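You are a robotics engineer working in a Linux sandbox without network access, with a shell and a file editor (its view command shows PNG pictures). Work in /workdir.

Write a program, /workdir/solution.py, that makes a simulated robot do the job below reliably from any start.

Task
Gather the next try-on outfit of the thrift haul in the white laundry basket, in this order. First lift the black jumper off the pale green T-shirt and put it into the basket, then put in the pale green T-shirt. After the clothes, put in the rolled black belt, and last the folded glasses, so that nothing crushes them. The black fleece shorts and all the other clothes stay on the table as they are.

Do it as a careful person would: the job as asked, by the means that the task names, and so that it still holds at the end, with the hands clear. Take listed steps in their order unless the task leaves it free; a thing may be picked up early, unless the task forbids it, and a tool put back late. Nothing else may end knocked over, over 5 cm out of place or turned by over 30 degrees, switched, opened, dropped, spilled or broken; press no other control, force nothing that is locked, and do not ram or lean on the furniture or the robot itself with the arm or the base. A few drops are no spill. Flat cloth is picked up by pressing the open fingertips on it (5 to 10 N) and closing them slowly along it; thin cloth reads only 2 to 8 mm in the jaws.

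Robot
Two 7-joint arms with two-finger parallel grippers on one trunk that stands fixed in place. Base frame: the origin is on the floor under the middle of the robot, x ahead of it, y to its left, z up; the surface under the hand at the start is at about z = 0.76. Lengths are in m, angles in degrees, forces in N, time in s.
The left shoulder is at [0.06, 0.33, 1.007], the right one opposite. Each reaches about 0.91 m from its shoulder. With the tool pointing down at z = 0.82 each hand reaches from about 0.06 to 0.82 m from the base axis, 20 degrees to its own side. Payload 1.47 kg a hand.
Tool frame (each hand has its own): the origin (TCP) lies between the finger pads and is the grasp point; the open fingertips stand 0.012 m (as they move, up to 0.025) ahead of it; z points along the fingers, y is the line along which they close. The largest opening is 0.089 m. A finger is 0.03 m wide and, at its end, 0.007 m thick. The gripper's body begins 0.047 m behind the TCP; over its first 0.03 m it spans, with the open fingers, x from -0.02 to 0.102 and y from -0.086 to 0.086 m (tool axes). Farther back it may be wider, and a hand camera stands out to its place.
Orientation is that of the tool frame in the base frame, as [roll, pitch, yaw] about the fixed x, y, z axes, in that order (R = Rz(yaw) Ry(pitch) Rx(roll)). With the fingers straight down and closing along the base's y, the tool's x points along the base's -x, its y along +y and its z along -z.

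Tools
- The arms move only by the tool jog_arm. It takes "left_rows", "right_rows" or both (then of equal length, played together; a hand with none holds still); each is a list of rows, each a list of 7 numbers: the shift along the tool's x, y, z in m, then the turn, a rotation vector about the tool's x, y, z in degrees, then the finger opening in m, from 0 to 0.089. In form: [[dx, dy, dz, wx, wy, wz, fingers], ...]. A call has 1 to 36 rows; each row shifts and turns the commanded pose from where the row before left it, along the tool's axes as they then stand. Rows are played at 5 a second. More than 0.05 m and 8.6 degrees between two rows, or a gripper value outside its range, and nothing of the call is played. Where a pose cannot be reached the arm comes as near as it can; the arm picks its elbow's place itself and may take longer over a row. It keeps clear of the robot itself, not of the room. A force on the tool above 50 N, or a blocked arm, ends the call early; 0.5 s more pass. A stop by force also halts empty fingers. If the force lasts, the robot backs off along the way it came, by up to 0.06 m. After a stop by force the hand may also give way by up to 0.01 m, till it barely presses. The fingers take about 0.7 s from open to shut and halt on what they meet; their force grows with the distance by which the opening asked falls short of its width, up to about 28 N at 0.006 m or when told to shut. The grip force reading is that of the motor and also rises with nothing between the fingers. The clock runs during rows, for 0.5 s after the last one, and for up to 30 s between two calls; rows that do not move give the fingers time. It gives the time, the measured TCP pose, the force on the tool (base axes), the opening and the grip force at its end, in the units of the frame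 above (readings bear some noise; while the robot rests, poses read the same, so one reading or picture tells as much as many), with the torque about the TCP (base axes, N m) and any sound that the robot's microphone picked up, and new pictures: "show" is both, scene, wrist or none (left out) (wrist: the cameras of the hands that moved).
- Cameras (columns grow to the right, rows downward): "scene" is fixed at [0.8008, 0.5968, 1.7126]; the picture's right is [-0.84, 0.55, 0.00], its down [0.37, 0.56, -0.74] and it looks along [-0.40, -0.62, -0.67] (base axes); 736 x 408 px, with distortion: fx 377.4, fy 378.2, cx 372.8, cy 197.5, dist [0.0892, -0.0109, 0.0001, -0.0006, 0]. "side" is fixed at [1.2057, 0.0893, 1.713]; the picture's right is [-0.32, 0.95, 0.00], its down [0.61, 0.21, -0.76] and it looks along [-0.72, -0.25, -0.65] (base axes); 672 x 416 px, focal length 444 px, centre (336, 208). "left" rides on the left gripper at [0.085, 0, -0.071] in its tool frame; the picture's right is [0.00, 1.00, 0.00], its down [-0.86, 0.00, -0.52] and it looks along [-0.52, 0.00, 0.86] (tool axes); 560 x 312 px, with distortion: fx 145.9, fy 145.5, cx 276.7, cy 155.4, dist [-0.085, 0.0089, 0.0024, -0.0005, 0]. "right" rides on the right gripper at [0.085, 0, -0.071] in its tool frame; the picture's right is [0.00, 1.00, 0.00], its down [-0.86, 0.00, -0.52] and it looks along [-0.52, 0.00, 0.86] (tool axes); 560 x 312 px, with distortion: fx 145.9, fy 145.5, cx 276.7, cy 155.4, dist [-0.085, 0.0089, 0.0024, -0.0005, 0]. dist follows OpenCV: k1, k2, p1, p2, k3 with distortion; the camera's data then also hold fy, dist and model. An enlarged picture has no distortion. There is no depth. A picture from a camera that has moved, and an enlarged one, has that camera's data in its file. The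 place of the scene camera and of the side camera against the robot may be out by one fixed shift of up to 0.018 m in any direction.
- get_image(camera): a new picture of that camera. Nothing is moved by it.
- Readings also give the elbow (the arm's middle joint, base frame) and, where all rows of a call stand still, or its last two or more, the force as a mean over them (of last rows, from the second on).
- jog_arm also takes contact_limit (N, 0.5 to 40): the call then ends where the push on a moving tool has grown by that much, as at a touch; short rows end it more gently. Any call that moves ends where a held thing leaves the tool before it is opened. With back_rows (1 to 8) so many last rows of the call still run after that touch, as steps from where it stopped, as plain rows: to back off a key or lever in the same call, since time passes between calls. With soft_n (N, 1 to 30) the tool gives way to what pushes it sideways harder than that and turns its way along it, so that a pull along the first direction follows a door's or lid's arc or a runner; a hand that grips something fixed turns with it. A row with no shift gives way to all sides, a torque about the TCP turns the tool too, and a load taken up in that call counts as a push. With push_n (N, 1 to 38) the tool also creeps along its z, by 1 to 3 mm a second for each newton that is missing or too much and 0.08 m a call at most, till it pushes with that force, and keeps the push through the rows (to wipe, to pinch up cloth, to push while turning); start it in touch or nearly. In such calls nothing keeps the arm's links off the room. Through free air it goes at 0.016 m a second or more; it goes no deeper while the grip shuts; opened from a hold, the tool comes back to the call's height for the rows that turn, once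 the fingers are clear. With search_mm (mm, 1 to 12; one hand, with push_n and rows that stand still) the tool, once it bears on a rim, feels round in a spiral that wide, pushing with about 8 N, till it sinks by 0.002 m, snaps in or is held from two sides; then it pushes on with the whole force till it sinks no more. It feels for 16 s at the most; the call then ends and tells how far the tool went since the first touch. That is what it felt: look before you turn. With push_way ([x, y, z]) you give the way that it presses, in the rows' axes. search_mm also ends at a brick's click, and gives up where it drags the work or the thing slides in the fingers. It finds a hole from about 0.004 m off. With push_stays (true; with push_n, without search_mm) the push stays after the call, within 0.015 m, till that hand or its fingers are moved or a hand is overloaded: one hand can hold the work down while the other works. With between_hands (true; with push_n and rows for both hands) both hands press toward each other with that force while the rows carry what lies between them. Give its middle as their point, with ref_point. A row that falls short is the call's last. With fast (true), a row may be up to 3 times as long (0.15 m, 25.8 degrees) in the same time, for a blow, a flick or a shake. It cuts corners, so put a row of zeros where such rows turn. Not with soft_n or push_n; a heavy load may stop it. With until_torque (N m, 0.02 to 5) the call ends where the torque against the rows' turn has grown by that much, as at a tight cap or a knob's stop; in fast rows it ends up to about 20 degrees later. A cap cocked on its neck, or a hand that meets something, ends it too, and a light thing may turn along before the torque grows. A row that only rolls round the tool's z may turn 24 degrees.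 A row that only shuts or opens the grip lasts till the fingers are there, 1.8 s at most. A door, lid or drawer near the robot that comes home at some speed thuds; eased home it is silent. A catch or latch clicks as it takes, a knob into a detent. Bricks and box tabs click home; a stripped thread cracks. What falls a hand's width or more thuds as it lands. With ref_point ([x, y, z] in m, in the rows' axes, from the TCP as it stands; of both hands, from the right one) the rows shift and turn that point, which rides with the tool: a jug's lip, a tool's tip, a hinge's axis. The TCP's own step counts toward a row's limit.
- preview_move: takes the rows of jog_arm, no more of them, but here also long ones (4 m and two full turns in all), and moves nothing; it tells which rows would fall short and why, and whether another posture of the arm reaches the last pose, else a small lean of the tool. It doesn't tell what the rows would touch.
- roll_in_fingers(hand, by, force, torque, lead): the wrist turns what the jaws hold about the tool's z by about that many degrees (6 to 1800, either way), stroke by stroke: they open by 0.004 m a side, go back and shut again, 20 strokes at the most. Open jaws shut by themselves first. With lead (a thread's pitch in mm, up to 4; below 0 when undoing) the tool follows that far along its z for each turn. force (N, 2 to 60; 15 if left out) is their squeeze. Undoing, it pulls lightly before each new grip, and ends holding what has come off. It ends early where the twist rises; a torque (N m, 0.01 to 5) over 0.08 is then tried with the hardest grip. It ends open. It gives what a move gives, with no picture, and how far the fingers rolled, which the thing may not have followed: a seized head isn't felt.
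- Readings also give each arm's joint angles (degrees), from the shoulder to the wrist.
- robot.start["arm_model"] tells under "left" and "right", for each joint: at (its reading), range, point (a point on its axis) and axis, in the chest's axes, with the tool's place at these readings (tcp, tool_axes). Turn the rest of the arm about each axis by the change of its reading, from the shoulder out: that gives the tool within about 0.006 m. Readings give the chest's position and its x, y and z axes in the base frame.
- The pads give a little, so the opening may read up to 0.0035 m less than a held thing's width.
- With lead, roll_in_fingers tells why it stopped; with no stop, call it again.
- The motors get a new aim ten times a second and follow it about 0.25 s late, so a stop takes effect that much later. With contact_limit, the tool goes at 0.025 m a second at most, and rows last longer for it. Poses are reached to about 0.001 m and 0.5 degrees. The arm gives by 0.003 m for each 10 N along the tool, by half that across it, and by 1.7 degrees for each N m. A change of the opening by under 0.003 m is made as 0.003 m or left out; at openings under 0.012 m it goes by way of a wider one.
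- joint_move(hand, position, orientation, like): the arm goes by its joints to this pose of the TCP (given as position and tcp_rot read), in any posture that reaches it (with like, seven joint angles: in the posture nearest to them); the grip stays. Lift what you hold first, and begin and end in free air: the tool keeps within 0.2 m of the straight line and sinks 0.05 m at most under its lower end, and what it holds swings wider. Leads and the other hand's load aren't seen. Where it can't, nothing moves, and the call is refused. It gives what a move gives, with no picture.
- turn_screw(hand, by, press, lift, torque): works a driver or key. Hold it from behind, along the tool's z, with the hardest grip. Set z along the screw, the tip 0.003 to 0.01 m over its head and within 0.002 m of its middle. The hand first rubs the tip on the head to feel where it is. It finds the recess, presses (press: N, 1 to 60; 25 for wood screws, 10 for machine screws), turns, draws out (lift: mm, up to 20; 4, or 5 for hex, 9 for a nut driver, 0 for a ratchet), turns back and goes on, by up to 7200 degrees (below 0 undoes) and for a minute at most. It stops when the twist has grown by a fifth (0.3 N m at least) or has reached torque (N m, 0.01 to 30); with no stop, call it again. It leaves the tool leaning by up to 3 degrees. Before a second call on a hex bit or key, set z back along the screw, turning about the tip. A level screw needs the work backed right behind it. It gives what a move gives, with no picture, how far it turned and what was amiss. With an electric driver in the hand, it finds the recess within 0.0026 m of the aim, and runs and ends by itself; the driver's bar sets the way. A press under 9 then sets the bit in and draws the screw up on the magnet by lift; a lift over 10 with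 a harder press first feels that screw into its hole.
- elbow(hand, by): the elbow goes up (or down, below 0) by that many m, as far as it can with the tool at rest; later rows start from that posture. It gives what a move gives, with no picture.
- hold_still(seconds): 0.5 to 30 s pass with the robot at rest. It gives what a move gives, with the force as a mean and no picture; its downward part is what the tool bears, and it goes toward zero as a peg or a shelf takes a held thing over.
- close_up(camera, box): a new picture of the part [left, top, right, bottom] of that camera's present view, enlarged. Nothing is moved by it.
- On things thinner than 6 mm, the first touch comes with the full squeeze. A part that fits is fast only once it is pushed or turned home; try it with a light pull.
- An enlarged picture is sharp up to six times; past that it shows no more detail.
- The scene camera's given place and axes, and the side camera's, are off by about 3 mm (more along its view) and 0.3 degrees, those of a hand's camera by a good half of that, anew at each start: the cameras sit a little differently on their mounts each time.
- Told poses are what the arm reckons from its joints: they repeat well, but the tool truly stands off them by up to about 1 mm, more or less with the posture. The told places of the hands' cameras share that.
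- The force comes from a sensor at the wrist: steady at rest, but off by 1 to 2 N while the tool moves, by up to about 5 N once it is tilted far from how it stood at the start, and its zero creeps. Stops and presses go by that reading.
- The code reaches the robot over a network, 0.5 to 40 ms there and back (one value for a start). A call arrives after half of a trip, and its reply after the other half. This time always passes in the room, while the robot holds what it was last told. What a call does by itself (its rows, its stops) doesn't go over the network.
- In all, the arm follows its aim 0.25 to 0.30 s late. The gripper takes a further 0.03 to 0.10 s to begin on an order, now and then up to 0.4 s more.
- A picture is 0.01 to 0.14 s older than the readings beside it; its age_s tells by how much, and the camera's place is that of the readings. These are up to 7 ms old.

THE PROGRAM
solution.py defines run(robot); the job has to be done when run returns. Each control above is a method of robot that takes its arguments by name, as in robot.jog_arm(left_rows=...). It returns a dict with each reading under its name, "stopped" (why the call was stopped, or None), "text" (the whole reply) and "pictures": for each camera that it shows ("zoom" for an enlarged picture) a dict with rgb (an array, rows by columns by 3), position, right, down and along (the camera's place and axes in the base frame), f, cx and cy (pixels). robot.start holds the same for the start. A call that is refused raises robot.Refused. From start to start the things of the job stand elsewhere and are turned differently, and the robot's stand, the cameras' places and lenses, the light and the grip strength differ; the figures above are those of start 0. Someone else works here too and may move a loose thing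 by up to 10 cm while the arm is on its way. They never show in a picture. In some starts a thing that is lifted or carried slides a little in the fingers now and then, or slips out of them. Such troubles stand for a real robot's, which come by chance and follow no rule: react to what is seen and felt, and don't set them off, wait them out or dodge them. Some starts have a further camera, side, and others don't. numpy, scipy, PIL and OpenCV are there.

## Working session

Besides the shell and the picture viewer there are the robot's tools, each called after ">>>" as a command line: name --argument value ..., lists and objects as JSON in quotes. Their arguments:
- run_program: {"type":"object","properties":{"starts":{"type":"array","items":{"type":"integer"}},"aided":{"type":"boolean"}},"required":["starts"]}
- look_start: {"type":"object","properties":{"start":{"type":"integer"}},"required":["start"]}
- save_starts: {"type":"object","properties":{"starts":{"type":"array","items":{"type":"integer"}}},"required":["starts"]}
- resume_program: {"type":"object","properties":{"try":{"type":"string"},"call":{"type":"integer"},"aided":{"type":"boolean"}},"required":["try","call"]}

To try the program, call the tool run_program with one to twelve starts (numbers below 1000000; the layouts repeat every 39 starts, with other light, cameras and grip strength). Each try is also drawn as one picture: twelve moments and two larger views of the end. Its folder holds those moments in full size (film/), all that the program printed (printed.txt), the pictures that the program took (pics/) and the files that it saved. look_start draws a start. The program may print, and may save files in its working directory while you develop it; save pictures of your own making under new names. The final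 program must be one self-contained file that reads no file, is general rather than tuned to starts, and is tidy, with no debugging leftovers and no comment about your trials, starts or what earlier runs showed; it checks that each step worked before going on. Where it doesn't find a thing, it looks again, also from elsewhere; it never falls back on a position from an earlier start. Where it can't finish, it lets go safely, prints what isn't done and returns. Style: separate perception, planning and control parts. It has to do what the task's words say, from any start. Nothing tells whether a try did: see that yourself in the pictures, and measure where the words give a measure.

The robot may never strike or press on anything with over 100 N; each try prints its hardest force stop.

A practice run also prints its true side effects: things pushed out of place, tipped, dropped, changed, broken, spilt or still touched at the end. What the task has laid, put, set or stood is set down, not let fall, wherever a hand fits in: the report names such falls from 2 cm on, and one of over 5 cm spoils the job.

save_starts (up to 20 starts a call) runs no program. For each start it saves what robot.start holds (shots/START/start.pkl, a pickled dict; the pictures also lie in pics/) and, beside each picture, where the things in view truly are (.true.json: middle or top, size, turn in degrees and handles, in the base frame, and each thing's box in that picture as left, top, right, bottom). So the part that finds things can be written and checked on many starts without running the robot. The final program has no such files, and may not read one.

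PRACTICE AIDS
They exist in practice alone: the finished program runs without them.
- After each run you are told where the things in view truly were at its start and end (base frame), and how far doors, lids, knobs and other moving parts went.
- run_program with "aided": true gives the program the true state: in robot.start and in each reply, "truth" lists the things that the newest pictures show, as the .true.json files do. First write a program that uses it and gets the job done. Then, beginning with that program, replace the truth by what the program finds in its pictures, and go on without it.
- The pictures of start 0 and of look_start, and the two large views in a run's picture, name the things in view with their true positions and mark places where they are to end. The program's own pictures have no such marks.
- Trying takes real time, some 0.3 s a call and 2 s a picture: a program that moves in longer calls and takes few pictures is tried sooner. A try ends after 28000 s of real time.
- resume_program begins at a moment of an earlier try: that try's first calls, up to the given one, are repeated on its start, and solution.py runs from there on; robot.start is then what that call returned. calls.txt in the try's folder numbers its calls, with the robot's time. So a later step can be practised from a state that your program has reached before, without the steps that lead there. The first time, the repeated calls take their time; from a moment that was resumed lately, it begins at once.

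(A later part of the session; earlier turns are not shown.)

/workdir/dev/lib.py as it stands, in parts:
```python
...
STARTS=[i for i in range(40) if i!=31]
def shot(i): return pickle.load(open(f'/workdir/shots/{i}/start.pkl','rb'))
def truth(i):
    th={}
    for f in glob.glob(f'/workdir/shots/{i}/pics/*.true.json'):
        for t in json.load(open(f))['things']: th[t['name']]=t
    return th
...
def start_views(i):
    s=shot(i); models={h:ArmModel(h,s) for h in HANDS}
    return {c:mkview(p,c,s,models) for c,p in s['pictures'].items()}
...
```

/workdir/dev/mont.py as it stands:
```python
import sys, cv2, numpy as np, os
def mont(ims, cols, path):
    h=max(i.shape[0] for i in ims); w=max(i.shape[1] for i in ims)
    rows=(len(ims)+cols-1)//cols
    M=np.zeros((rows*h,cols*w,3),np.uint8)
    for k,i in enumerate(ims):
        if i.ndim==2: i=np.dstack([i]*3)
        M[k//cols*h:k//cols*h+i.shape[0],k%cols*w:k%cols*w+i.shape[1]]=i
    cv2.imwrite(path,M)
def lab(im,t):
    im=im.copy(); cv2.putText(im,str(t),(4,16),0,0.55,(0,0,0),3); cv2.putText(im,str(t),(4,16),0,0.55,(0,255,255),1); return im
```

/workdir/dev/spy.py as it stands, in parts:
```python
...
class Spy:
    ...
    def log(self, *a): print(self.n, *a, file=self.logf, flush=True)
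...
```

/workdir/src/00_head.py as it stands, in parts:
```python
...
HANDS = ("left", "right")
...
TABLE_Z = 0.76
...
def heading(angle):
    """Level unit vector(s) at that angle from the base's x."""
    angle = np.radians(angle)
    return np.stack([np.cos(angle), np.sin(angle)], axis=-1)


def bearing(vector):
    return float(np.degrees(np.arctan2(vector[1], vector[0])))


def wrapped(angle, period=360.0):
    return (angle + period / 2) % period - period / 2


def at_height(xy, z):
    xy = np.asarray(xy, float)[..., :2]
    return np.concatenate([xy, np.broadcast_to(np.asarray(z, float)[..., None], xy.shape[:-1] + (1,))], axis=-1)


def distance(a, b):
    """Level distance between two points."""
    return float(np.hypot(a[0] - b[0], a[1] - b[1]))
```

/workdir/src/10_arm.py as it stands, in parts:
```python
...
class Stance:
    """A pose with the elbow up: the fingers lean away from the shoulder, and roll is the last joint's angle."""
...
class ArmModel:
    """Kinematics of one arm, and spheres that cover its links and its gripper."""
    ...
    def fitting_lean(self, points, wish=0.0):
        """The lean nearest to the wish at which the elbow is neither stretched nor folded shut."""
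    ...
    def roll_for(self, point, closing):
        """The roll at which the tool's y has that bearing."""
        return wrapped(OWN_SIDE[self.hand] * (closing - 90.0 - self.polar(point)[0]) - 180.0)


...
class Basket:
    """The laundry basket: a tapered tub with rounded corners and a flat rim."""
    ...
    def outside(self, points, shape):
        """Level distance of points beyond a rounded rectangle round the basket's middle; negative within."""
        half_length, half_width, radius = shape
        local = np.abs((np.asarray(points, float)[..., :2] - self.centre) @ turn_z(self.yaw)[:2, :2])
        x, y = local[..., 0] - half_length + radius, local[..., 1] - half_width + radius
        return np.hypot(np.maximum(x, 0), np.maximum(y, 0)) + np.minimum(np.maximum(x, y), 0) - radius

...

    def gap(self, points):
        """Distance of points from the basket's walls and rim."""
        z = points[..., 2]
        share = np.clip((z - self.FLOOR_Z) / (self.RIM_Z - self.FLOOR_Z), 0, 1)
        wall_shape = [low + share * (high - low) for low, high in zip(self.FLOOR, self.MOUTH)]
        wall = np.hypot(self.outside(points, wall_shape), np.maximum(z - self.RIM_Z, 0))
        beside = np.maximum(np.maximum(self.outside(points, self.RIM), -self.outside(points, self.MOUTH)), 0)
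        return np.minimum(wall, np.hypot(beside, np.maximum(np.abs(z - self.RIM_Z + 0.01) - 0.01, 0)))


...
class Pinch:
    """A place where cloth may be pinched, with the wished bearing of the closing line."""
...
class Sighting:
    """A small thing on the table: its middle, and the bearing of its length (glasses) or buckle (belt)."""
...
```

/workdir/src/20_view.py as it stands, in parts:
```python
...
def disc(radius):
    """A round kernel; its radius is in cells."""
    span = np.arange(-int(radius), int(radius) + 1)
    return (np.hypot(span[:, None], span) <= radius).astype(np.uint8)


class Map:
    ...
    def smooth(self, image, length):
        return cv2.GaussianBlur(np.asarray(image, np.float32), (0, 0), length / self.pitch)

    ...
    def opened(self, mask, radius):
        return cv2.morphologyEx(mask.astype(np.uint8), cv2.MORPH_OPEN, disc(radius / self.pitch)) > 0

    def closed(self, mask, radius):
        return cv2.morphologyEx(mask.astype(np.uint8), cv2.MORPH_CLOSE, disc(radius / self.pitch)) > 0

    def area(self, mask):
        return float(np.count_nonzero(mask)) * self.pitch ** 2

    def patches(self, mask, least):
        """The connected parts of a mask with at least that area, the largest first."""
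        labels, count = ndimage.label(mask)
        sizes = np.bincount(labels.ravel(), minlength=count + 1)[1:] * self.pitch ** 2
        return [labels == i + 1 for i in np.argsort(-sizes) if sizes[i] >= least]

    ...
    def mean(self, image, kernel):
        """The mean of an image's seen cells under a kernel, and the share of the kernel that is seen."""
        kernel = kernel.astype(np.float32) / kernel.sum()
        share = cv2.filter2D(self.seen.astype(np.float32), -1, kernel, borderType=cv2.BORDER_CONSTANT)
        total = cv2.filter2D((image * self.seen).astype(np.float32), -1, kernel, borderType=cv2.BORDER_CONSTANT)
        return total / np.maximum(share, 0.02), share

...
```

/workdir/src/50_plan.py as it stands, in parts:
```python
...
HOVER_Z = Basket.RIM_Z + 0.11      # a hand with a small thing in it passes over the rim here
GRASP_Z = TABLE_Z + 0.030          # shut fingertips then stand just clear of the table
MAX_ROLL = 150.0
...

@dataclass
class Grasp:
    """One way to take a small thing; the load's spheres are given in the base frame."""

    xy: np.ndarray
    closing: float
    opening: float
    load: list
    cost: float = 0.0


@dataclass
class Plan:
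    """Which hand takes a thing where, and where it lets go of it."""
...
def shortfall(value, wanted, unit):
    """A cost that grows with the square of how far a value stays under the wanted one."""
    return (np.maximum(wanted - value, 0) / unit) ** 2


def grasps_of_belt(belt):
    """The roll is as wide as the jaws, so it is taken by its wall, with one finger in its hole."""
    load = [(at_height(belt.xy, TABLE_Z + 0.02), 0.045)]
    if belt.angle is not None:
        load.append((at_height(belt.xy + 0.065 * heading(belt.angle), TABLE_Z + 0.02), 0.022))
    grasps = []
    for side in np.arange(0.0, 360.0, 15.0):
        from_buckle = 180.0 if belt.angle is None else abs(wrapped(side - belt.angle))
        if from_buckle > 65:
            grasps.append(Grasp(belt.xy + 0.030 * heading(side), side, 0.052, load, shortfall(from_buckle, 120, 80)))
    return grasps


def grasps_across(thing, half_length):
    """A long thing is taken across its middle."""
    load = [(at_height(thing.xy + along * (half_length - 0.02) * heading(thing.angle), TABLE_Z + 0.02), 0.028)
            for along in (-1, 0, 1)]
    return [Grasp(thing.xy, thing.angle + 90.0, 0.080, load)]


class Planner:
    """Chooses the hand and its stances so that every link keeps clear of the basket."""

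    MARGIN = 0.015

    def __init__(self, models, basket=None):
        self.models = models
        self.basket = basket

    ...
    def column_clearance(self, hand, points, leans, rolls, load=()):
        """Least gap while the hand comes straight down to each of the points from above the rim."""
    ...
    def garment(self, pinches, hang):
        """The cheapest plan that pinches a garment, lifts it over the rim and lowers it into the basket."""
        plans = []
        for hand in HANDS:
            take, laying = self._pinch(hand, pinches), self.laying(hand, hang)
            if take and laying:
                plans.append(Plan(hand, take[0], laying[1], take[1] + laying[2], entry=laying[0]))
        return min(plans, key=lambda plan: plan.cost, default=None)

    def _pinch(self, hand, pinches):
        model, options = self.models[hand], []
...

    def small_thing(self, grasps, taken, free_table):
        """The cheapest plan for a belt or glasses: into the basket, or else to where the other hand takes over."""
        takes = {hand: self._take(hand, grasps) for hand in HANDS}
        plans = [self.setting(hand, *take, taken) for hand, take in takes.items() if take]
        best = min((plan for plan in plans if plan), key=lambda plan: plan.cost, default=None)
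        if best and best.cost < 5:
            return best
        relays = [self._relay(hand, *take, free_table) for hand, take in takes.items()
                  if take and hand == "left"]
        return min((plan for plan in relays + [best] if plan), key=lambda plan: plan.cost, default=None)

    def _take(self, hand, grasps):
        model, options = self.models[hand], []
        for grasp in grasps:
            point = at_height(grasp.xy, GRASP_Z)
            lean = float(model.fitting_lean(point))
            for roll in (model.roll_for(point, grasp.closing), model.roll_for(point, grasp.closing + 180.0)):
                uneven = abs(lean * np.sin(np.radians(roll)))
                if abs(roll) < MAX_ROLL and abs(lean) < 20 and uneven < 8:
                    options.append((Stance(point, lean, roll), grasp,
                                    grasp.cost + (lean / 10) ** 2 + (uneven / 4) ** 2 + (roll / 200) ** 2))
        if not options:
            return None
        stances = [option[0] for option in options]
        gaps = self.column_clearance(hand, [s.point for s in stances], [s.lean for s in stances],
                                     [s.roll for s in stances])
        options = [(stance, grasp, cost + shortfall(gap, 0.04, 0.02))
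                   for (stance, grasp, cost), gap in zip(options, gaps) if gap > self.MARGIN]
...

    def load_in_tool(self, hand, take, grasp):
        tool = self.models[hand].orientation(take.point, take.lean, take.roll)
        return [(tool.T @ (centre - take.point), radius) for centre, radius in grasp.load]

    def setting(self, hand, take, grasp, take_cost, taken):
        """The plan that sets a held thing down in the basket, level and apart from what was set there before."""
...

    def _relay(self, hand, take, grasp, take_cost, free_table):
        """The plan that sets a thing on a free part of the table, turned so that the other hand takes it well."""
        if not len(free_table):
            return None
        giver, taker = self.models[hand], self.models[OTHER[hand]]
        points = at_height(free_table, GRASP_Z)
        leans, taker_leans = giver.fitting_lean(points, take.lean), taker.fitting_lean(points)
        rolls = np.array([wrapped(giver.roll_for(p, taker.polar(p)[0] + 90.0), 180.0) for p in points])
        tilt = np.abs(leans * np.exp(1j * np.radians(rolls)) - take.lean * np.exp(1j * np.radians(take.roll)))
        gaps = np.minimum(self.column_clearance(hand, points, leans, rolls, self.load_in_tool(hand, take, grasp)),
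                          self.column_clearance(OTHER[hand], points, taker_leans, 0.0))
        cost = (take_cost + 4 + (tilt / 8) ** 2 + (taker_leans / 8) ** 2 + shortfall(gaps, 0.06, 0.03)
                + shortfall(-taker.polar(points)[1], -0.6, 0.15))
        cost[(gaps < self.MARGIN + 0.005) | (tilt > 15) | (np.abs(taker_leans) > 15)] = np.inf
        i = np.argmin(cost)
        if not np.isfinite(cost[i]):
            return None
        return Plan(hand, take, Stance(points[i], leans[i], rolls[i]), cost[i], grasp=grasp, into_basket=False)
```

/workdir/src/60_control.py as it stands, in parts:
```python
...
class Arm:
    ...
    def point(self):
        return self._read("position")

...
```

View /workdir/out/a.png

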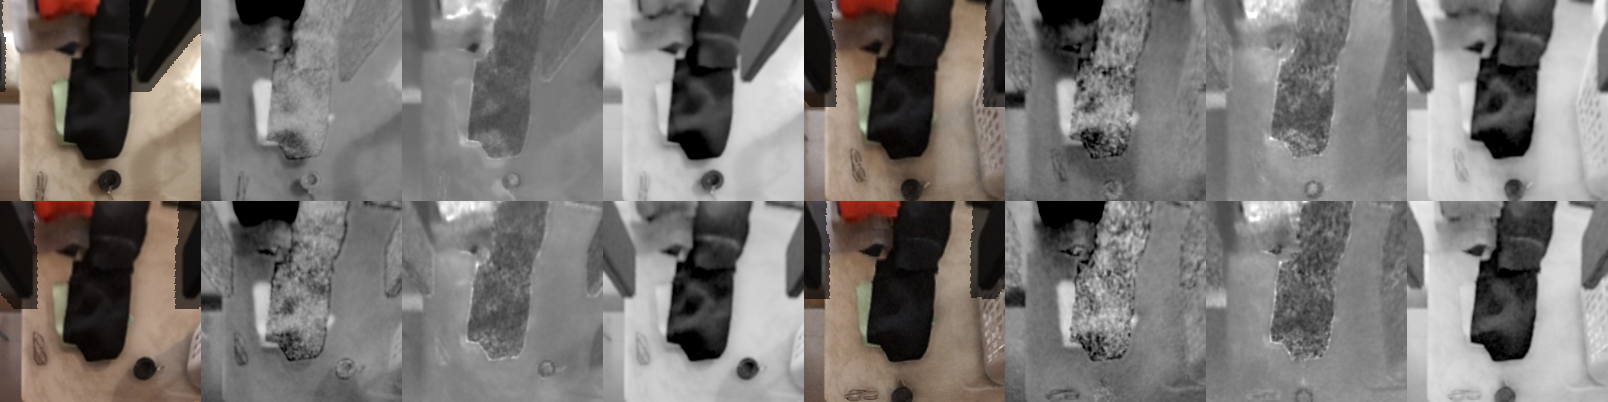

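```bash
cd /workdir && cat > src/30_cloth.py <<'EOF'


# -- the clothes --------------------------------------------------------------

class Colours:
    """A map sorted by colour. Colours are taken against the table's own, which undoes light and colour cast."""

    def __init__(self, view, centre, half, z, pitch=0.004):
        self.chart = chart = Map([view], centre, half, z, pitch)
        red, green, blue = chart.logs(0.003) - self.table_logs(view)[:, None, None]
        light, over_red, over_blue = (red + green + blue) / 3, green - red, green - blue
        self.black = chart.seen & (light < -1.0)
        self.green = (chart.seen & (light > -0.9) & (over_red > 0.06) & (over_blue < 0.5)
                      & (over_red + 0.6 * over_blue > 0.115))
        self.bare = chart.seen & (light > -0.7) & (np.abs(over_red) < 0.15) & (np.abs(over_blue) < 0.25) & ~self.green

    @staticmethod
    def table_logs(view):
        """The prevailing light colour in front of the robot."""
        chart = Map([view], (0.58, -0.08), 0.40, TABLE_Z, 0.008)
        logs = chart.logs(0.004)[:, chart.seen] if chart.seen.any() else np.log(view.rgb.reshape(-1, 3).T + 6.0)
        logs = logs[:, logs.mean(axis=0) >= np.percentile(logs.mean(axis=0), 45)]
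        return np.median(logs - logs.mean(axis=0), axis=1) + np.median(logs.mean(axis=0))


def pinches_on(chart, cloth, middle, z):
    """Places well within a piece of cloth, the nearer its middle the better; the jaws close across its length."""
    inset = chart.inset(cloth)
    spread = np.cov(chart.xy[cloth].T)
    across = bearing(np.linalg.eigh(spread)[1][:, 0])
    sparse = np.zeros_like(cloth)
    sparse[::4, ::4] = True
    chosen = sparse & (inset >= min(0.045, 0.6 * inset.max()))
    costs = (np.linalg.norm(chart.xy[chosen] - middle, axis=1) / 0.05) ** 2
    order = np.argsort(costs)[:70]
    return [Pinch(at_height(xy, z), across, cost) for xy, cost in zip(chart.xy[chosen][order], costs[order])]


class Pile:
    """Finds the two garments on the table, and tells the jumper from the other black clothes."""

    CENTRE, HALF = (0.62, 0.0), 0.62

    def __init__(self):
        self.others = None       # the other black clothes, as the first look showed them
        self.place = None        # where the jumper lay on the T-shirt
        self.outline = None      # points round the part of the table that the two covered

    def _sort(self, view, basket):
        colours = Colours(view, self.CENTRE, self.HALF, TABLE_Z + 0.03)
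        chart = colours.chart
        on_table = (chart.xy[..., 0] > 0.22) & ~basket.screens(view.position, at_height(chart.xy, TABLE_Z + 0.03))
        return chart, chart.opened(colours.black & on_table, 0.02), chart.opened(colours.green & on_table, 0.007)

    def jumper(self, view, basket):
        chart, black, green = self._sort(view, basket)
        if self.others is None:
            return self._first_look(chart, black, green)
        cloth = chart.patches(chart.opened(black & ~self.others, 0.046), 0.02)
        cloth = [patch for patch in cloth if chart.xy[patch][:, 0].mean() > 0.3]
        if not cloth:
            return []
        return pinches_on(chart, cloth[0], chart.xy[cloth[0]].mean(axis=0), TABLE_Z + 0.04)

    def _first_look(self, chart, black, green):
        """The jumper is the black cloth by the green; the rest of the black reaches away to one side of it."""
        black = chart.opened(black, 0.046)
        beside_black = chart.inset(~black) < 0.03
        strips = [patch for patch in chart.patches(green, 0.001) if (patch & beside_black).any()]
        if not strips:
            return []
        from_green = chart.inset(~strips[0])
        heaps = [patch for patch in chart.patches(black, 0.04) if from_green[patch].min() < 0.03]
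        if not heaps:
            return []
        heap = heaps[0]
        middle = chart.xy[heap & (from_green < 0.17)].mean(axis=0)
        along = np.linalg.eigh(np.cov(chart.xy[heap].T))[1][:, 1]
        along *= np.sign(along @ (chart.xy[heap].mean(axis=0) - chart.xy[strips[0]].mean(axis=0)))
        beyond = (chart.xy - middle) @ along
        self.place = middle
        self.others = (beyond > 0.085) & (chart.inset(~heap) < 0.06)
        self.outline = chart.xy[(heap & (beyond < 0.085)) | strips[0]][::7]
        return [pinch for pinch in pinches_on(chart, heap, middle, TABLE_Z + 0.04)
                if (pinch.point[:2] - middle) @ along < 0.025]

    def t_shirt(self, view, basket):
        chart, _, green = self._sort(view, basket)
        cloth = chart.patches(chart.opened(chart.closed(green, 0.012), 0.015), 0.008)
        if not cloth:
            return []
        return pinches_on(chart, cloth[0], chart.xy[cloth[0]].mean(axis=0), TABLE_Z + 0.015)


def cloth_in_basket(view, basket, colour):
    """The area of one colour that shows within the basket, and pinches on what of it lies over the rim."""
    colours = Colours(view, basket.centre, 0.36, Basket.RIM_Z, 0.002)
    chart, cloth = colours.chart, getattr(colours, colour)
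    within = chart.opened(cloth, 0.008) & (basket.outside(chart.xy, Basket.MOUTH) < 0)
    points, normals = basket.outline(np.mean([Basket.RIM, Basket.MOUTH], axis=0))
    covered = np.all([chart.at(cloth, points + step * heading(normals)) > 0.5 for step in (-0.006, 0.0, 0.006)], axis=0)
    width = ndimage.uniform_filter1d(covered.astype(float), 9, mode="wrap")
    over = np.flatnonzero(covered & np.roll(covered, 1))
    return chart.area(within), [Pinch(at_height(points[i], Basket.RIM_Z + 0.005), normals[i] + 90.0,
                                      6 * (width.max() - width[i]), leeway=25.0) for i in over]
EOF
cat > src/35_small.py <<'EOF'


# -- the belt and the glasses -------------------------------------------------

BELT_RADIUS = 0.0415
BELT_TOP = TABLE_Z + 0.038


def hat(chart, image, radius, dark=True):
    """By how much things narrower than twice the radius are darker, or else lighter, than their surroundings."""
    return cv2.morphologyEx(np.asarray(image, np.float32), cv2.MORPH_BLACKHAT if dark else cv2.MORPH_TOPHAT,
                            disc(radius / chart.pitch))


def box_of(points):
    """Middle, length, width and bearing of the smallest rectangle round points."""
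    middle, sides, angle = cv2.minAreaRect((1000 * points).astype(np.float32))
    return np.array(middle) / 1000, max(sides) / 1000, min(sides) / 1000, angle + (90.0 if sides[0] < sides[1] else 0.0)


def open_table(chart, views, basket):
    """Cells of a map that are seen and that the basket does not screen."""
    return chart.seen & ~basket.screens(views[0].position, at_height(chart.xy, TABLE_Z + 0.02))


def find_belts(views, centre, half, basket):
    """Black blobs of the roll's size that the light table surrounds, the likeliest first."""
    chart = Map(views, centre, half, TABLE_Z + 0.022, 0.003)
    visible = open_table(chart, views, basket)
    light = chart.logs(0.002).mean(axis=0)
    if not visible.any():
        return []
    table = np.percentile(light[visible], 75)
    dark = (hat(chart, np.where(chart.seen, light, table), 0.056) > 0.55) & (light < table - 0.7) & visible
    found = []
    for blob in chart.patches(chart.opened(ndimage.binary_fill_holes(chart.closed(dark, 0.004)), 0.014), 0.0018):
        middle, length, width, angle = box_of(chart.xy[blob])
        gap = chart.inset(~blob)
        around = (gap > 0.012) & (gap < 0.03) & visible
        on_table = np.mean(light[around] > table - 0.6) if around.any() else 0.0
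        filled = chart.area(blob) / (length * width + 1e-6)
        if on_table > 0.45 and 0.07 < length < 0.135 and width > 0.03 and filled > 0.65:
            flat = fit_roll(views, middle)
            if flat.score > 0.3:
                found.append(flat)
            elif width < 0.07 and on_table > 0.85:
                found.append(Sighting(middle, angle, 0.1, on_edge=True))
    return sorted(found, key=lambda belt: -belt.score)


def roll_outline(camera, middles, normals):
    """The outline of a flat-lying roll as a camera sees it, on the level of the roll's top."""
    shrink = (camera[2] - BELT_TOP) / (camera[2] - TABLE_Z)
    top = middles[..., None, :] + BELT_RADIUS * normals
    foot = camera[:2] + (top - camera[:2]) * shrink
    return np.where((np.sum((foot - top) * normals, axis=-1) > 0)[..., None], foot, top)


def fit_roll(views, near):
    """The flat-lying roll whose outline is darker within than without all the way round."""
    chart = Map(views, near, 0.13, BELT_TOP, 0.001)
    light = chart.logs(0.0012).mean(axis=0)
    normals = heading(np.arange(0, 360, 6))
    middle, score = np.asarray(near, float), 0.0
    for span, step in ((0.02, 0.002), (0.002, 0.0005)):
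        middles = middle + np.mgrid[-span:span + 1e-6:step, -span:span + 1e-6:step].reshape(2, -1).T
        outline = roll_outline(views[0].position, middles, normals)
        contrast = chart.at(light, outline + 0.003 * normals) - chart.at(light, outline - 0.003 * normals)
        seen = chart.at(chart.seen, outline + 0.003 * normals) > 0.99
        scores = np.sum(np.tanh(contrast / 0.8) * seen, axis=1) / np.maximum(seen.sum(axis=1), 45)
        middle, score = middles[np.argmax(scores)], float(scores.max())
    return Sighting(middle, buckle_bearing(views, middle), score)


def buckle_bearing(views, middle):
    """The bearing in which thin golden or glinting bars stand out from the roll."""
    chart = Map(views, middle, 0.13, TABLE_Z + 0.02, 0.001)
    red, green, blue = chart.logs(0.0007)
    light = (red + green + blue) / 3
    bars = hat(chart, light, 0.003) + hat(chart, light, 0.003, dark=False) + hat(chart, green - blue, 0.003, dark=False)
    bars -= 2 * hat(chart, red - green, 0.003, dark=False)
    roll = chart.opened(chart.closed(light < np.percentile(light[chart.seen], 75) - 0.7, 0.003), 0.007)
    bars = chart.smooth(np.clip(bars, 0, 0.5) * (chart.inset(chart.seen & ~roll) > 0.003), 0.003)
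    angles = np.arange(0.0, 360.0, 3.0)
    rays = middle + np.arange(0.052, 0.080, 0.002)[:, None, None] * heading(angles)
    strength = ndimage.gaussian_filter1d(chart.at(bars, rays).mean(axis=0), 2.0, mode="wrap")
    return float(angles[np.argmax(strength)])


def find_glasses(views, centre, half, basket):
    """Clusters of thin brown lines on a light ground that have the size of folded glasses, the likeliest first."""
    chart = Map(views, centre, half, TABLE_Z + 0.025, 0.0015)
    visible = open_table(chart, views, basket)
    if not visible.any():
        return []
    red, green, blue = chart.logs(0.001)
    thin = hat(chart, blue, 0.006)
    brown = hat(chart, red - blue, 0.006, dark=False)
    light_ground = blue + thin > np.percentile(blue[visible], 75) - 0.65
    lines = (thin > 0.22) & (brown > 0.11) & light_ground & (chart.inset(visible) > 0.004)
    found = []
    for cluster in chart.patches(chart.closed(lines, 0.012), 0.0008):
        middle, length, width, angle = box_of(chart.xy[cluster & lines])
        if 0.085 < length < 0.18 and 0.018 < width < 0.085:
            score = chart.area(cluster & lines) / 0.0015 * np.exp(-((length - 0.14) / 0.05) ** 2)
            found.append(Sighting(middle, angle, score))
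    return sorted((glasses for glasses in found if glasses.score > 0.15), key=lambda glasses: -glasses.score)
EOF
python - <<'EOF'
p='/workdir/src/10_arm.py'; s=open(p).read()
s=s.replace('''    def gap(self, points):
        """Distance of points from the basket's walls''','''    def screens(self, eye, points):
        """Whether the basket stands between an eye and low points."""
        screened = np.zeros(points.shape[:-1], bool)
        for share in (0.1, 0.4, 0.7, 1.0):
            z = self.FLOOR_Z + share * (self.RIM_Z - self.FLOOR_Z)
            crossing = points + (eye - points) * np.clip((z - points[..., 2:]) / (eye[2] - points[..., 2:]), 0, 1)
            screened |= self.outside(crossing, np.add(self.FLOOR, share * np.subtract(self.RIM, self.FLOOR))) < 0.008
        return screened

    def gap(self, points):
        """Distance of points from the basket's walls''')
open(p,'w').write(s)
EOF
cat >> dev/lib.py <<'EOF'
def tb(T): b=T['laundry basket']; return Basket(np.array(b['centre'][:2]),b['yaw'])
def ring(t): return np.array(t['centre'][:2])-.018*heading(t['yaw'])
EOF
cat > /tmp/t.py <<'EOF'
import sys,time; sys.path.insert(0,'/workdir/dev')
from lib import *
M=[]
for i in STARTS:
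    V=start_views(i); T=truth(i); c=np.array(T['black jumper']['centre'][:2]); B=tb(T); o=[]
    for cam in ('left','right'):
        P=Pile(); pins=P.jumper(V[cam],B)
        M.append(np.r_[P.place-c,wrapped(pins[0].closing-90,180)] if pins else [np.nan]*3)
    t=time.time(); bs=find_belts([V['left']],(.42,.1),.45,B); t=time.time()-t
    s=' '.join('%.3f/%.0f/%.2f%s'%(distance(b.xy,ring(T['rolled belt'])),wrapped(b.angle-T['rolled belt']['yaw']),b.score,'E'*b.on_edge) for b in bs)
    gs=find_glasses([V['left']],(.42,.1),.45,B)
    s2=' '.join('%.3f/%.0f/%.2f'%(distance(b.xy,T['folded glasses']['centre']),wrapped(b.angle-T['folded glasses']['yaw'],180),b.score) for b in gs)
    print(i,s,'G',s2,end=' | ')
M=np.array(M).reshape(-1,2,3); np.set_printoptions(precision=3,suppress=True)
print(t)
for k in (0,1): print(np.isnan(M[:,k,0]).sum(),np.nanmin(M[:,k],0),np.nanmedian(M[:,k],0),np.nanmax(M[:,k],0))
EOF
python /tmp/t.py
```

```text
0 0.003/-12/0.65 G  | 1 0.005/3/0.59 G  | 2 0.004/2/0.64 0.134/-43/0.35 G  | 3 0.007/4/0.66 G  | 4 0.003/-3/0.64 G  | 5 0.005/2/0.61 G  | 6 0.003/2/0.53 G  | 7 0.003/-14/0.54 G  | 8 0.003/2/0.68 G  | 9 0.003/-1/0.61 G  | 10 0.007/5/0.54 0.256/-25/0.31 G  | 11 0.003/-165/0.48 G  | 12 0.006/-4/0.56 G  | 13 0.002/-6/0.53 G  | 14 0.001/61/0.67 G  | 15 0.003/-6/0.62 G  | 16 0.003/116/0.61 G  | 17 0.006/-5/0.68 G  | 18 0.003/-5/0.55 G  | 19 0.005/4/0.64 G  | 20 0.006/111/0.58 G  | 21 0.006/-18/0.52 G  | 22 0.009/1/0.62 G  | 23 0.001/-4/0.63 G  | 24 0.004/1/0.64 G  | 25 0.004/-4/0.40 G  | 26 0.002/-143/0.59 G  | 27 0.005/0/0.62 G 0.016/-0/0.17 | 28 0.003/7/0.66 G  | 29 0.003/0/0.51 G  | 30 0.001/-6/0.51 G  | 32  G  | 33 0.004/-4/0.60 G  | 34 0.007/-16/0.42 G  | 35 0.008/3/0.60 G  | 36 0.005/146/0.48 G  | 37 0.002/-2/0.64 G  | 38 0.008/5/0.57 0.187/113/0.36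 0.324/104/0.34 G  | 39 0.004/-6/0.63 G  | 0.04693913459777832
0 [ -0.032   0.036 -13.188] [ -0.021   0.047 -11.926] [-0.013  0.053  4.923]
0 [ -0.116  -0.073 -15.339] [ -0.067   0.046 -11.586] [ 0.044  0.063 66.088]
```

```bash
cd /workdir && python - <<'EOF'
p='/workdir/src/50_plan.py'; s=open(p).read()
a=s.index('@dataclass\nclass Grasp:'); b=s.index('@dataclass\nclass Plan:')
s=s[:a]+'''@dataclass
class Grasp:
    """One way to take a small thing; the load's spheres are given in the base frame."""

    point: np.ndarray
    closing: float
    widths: tuple                # what the jaws may read once they hold it
    load: list
    cost: float = 0.0
    lead_in: np.ndarray = None   # for a close fit: the fingers come down this far off, then slide on


'''+s[b:]
a=s.index('def grasps_of_belt'); b=s.index('class Planner:')
s=s[:a]+'''def grasps_of_belt(belt):
    """The roll only just fits the jaws, across the line of its buckle; they come down on its narrower back."""
    if belt.on_edge:
        return grasps_across(belt, 0.06, TABLE_Z + 0.045)
    load = [(at_height(belt.xy + along * heading(belt.angle), TABLE_Z + 0.02), radius)
            for along, radius in ((0.0, 0.045), (0.062, 0.022))]
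    grasps = []
    for askew in (0.0, -9.0, 9.0, -18.0, 18.0):
        back = -heading(belt.angle + askew)
        grasps.append(Grasp(at_height(belt.xy + 0.004 * back, TABLE_Z + 0.022), belt.angle + askew + 90.0,
                            (0.074, 0.0886), load, (askew / 10) ** 2, at_height(0.029 * back, 0.0)))
    return grasps


def grasps_of_glasses(glasses):
    return grasps_across(glasses, 0.07, GRASP_Z)


def grasps_across(thing, half_length, z):
    """A long thing is taken across its middle."""
    load = [(at_height(thing.xy + along * (half_length - 0.02) * heading(thing.angle), TABLE_Z + 0.02), 0.028)
            for along in (-1, 0, 1)]
    return [Grasp(at_height(thing.xy, z), thing.angle + 90.0 + askew, (0.015, 0.07), load, (askew / 8) ** 2)
            for askew in (0.0, -12.0, 12.0)]


'''+s[b:]
a=s.index('    def small_thing('); b=s.index('    def load_in_tool')
s=s[:a]+'''    def small_thing(self, grasps, taken, free_table):
        """The cheapest plan for a belt or glasses: into the basket, or else to where the other hand takes over."""
        takes = [(hand, *take) for hand in HANDS for take in self._takes(hand, grasps)]
        best = cheapest(self.setting(*take, taken) for take in takes)
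        if best and best.cost < 5:
            return best
        return cheapest([best] + [self.relay(*take, free_table) for take in takes if take[0] == "left"])

    def _takes(self, hand, grasps):
        """The best stance for each of the two ways round that the jaws can stand, with its grasp and its cost."""
        model, takes = self.models[hand], []
        for flip in (0.0, 180.0):
            options = []
            for grasp, wish in itertools.product(grasps, (0.0, 10.0, 20.0, 30.0)):
                lean = float(model.fitting_lean(grasp.point, wish))
                roll = model.roll_for(grasp.point, grasp.closing + flip)
                uneven = abs(lean * np.sin(np.radians(roll))) / (8.0 if grasp.lead_in is None else 2.5)
                if abs(roll) < MAX_ROLL and abs(lean) < 31 and uneven < 1:
                    start = grasp.point if grasp.lead_in is None else grasp.point + grasp.lead_in
                    gap = self.column_clearance(hand, [grasp.point, start], lean, roll).min()
                    cost = grasp.cost + (lean / 10) ** 2 + 4 * uneven ** 2 + (roll / 200) ** 2
                    if gap > self.MARGIN:
                        options.append((Stance(grasp.point, lean, roll), grasp, cost + shortfall(gap, 0.04, 0.02)))
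            takes += sorted(options, key=lambda option: option[2])[:1]
        return takes

'''+s[b:]
s=s.replace('''        return min(plans, key=lambda plan: plan.cost, default=None)

    def _pinch''','''        return cheapest(plans)

    def _pinch''')
s=s.replace('''def grasps_of_belt(belt):''','''def cheapest(plans):
    return min((plan for plan in plans if plan), key=lambda plan: plan.cost, default=None)


def grasps_of_belt(belt):''')
s=s.replace("def _relay(","def relay(")
s=s.replace("GRASP_Z = TABLE_Z + 0.030 ","GRASP_Z = TABLE_Z + 0.029 ")
open(p,'w').write(s)
EOF
cat > dev/plan_test.py <<'EOF'
import sys,time; sys.path.insert(0,'/workdir/dev')
from lib import *
rng=np.random.default_rng(0); bad=0; tot=0
for i in STARTS:
    s=shot(i); T=truth(i); models={h:ArmModel(h,s) for h in HANDS}; P=Planner(models,tb(T))
    c0=np.array(T['black jumper']['centre'][:2]); free=np.mgrid[-.25:.02:.02, -.12:.15:.02].reshape(2, -1).T + c0
    taken=[]; o=[]
    for name in ('rolled belt','folded glasses'):
        t=T[name]; xy=ring(t) if 'belt' in name else np.array(t['centre'][:2]); G=grasps_of_belt if 'belt' in name else grasps_of_glasses
        t0=time.time(); p=P.small_thing(G(Sighting(xy,t['yaw'])),taken,free); dt=time.time()-t0
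        o.append('%s%s %.1f l%.0f'%(p.hand[0],'' if p.into_basket else '>',p.cost,p.take.lean) if p else 'NONE')
        if 'belt' in name:
            o.append('rim %.2f'%P.basket.outside(xy,Basket.RIM))
            if len(sys.argv)>1:
                f=0
                for a in range(0,360,60):
                    q=xy+.09*heading(a)
                    if q[0]<c0[0]-.39 or P.basket.outside(q,Basket.FLOOR)<.07: continue
                    tot+=1; f+=P.small_thing(G(Sighting(q,t['yaw'])),taken,free) is None
                o.append('f%d'%f); bad+=f
        if p and p.into_basket: taken.append(p.put.point[:2])
    print(i,' '.join(o),end=' | ')
print(dt,bad,tot)
EOF
python dev/plan_test.py 1
```

```text
0 l 2.4 l0 rim 0.17 f1 l> 4.0 l0 | 1 r 0.0 l0 rim 0.37 f0 r 0.1 l0 | 2 r 0.0 l0 rim 0.17 f1 l> 4.1 l0 | 3 r 0.5 l0 rim 0.16 f0 l> 4.1 l0 | 4 r 0.0 l0 rim 0.21 f0 l> 4.1 l0 | 5 r 0.0 l0 rim 0.20 f0 l> 4.0 l0 | 6 l 2.2 l0 rim 0.12 f2 l> 4.2 l0 | 7 r 0.1 l0 rim 0.21 f0 l 0.7 l0 | 8 r 0.0 l0 rim 0.27 f0 r 2.3 l7 | 9 r 0.0 l0 rim 0.23 f0 r 0.1 l0 | 10 r 0.0 l0 rim 0.24 f0 l 0.2 l0 | 11 r 0.2 l0 rim 0.32 f0 l 1.3 l0 | 12 r 0.1 l0 rim 0.23 f0 l 0.4 l-2 | 13 NONE rim 0.08 f1 l 0.0 l0 | 14 r 0.1 l0 rim 0.24 f0 l> 4.1 l0 | 15 l 0.9 l0 rim 0.18 f0 l> 4.0 l0 | 16 l> 5.6 l0 rim 0.11 f3 r 0.1 l0 | 17 r 0.0 l0 rim 0.22 f0 r 1.9 l10 | 18 r 0.3 l0 rim 0.20 f0 r 0.2 l0 | 19 r 0.7 l0 rim 0.16 f1 r 1.5 l7 | 20 l 0.4 l0 rim 0.18 f1 r 0.0 l0 | 21 r 0.1 l0 rim 0.30 f0 l 0.2 l0 | 22 l> 4.5 l0 rim 0.12 f2 l> 4.0 l0 | 23 r 0.2 l0 rim 0.17 f1 r 0.1 l0 | 24 l> 4.0 l0 rim 0.15 f1 r 1.3 l10 | 25 r 0.1 l0 rim 0.30 f0 r 0.0 l0 | 26 r 0.1 l0 rim 0.26 f0 r 0.2 l0 | 27 l> 11.7 l10 rim 0.11 f3 l 1.9 l0 | 28 r 0.1 l0 rim 0.22 f0 r 0.2 l0 | 29 r 0.0 l0 rim 0.23 f0 l 1.0 l0 | 30 r 0.0 l0 rim 0.24 f0 l 0.1 l0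 | 32 l 1.8 l0 rim 0.13 f1 l> 4.0 l0 | 33 r 0.2 l0 rim 0.18 f0 r 0.0 l0 | 34 r 0.0 l0 rim 0.25 f0 l 0.8 l0 | 35 r 4.1 l10 rim 0.46 f0 l> 4.1 l0 | 36 r 0.2 l0 rim 0.24 f0 l> 4.2 l0 | 37 r 0.0 l0 rim 0.43 f0 r 0.1 l0 | 38 r 0.0 l0 rim 0.21 f0 l> 4.1 l0 | 39 l 2.4 l0 rim 0.17 f1 l> 4.0 l0 | 0.14894747734069824 19 173
```

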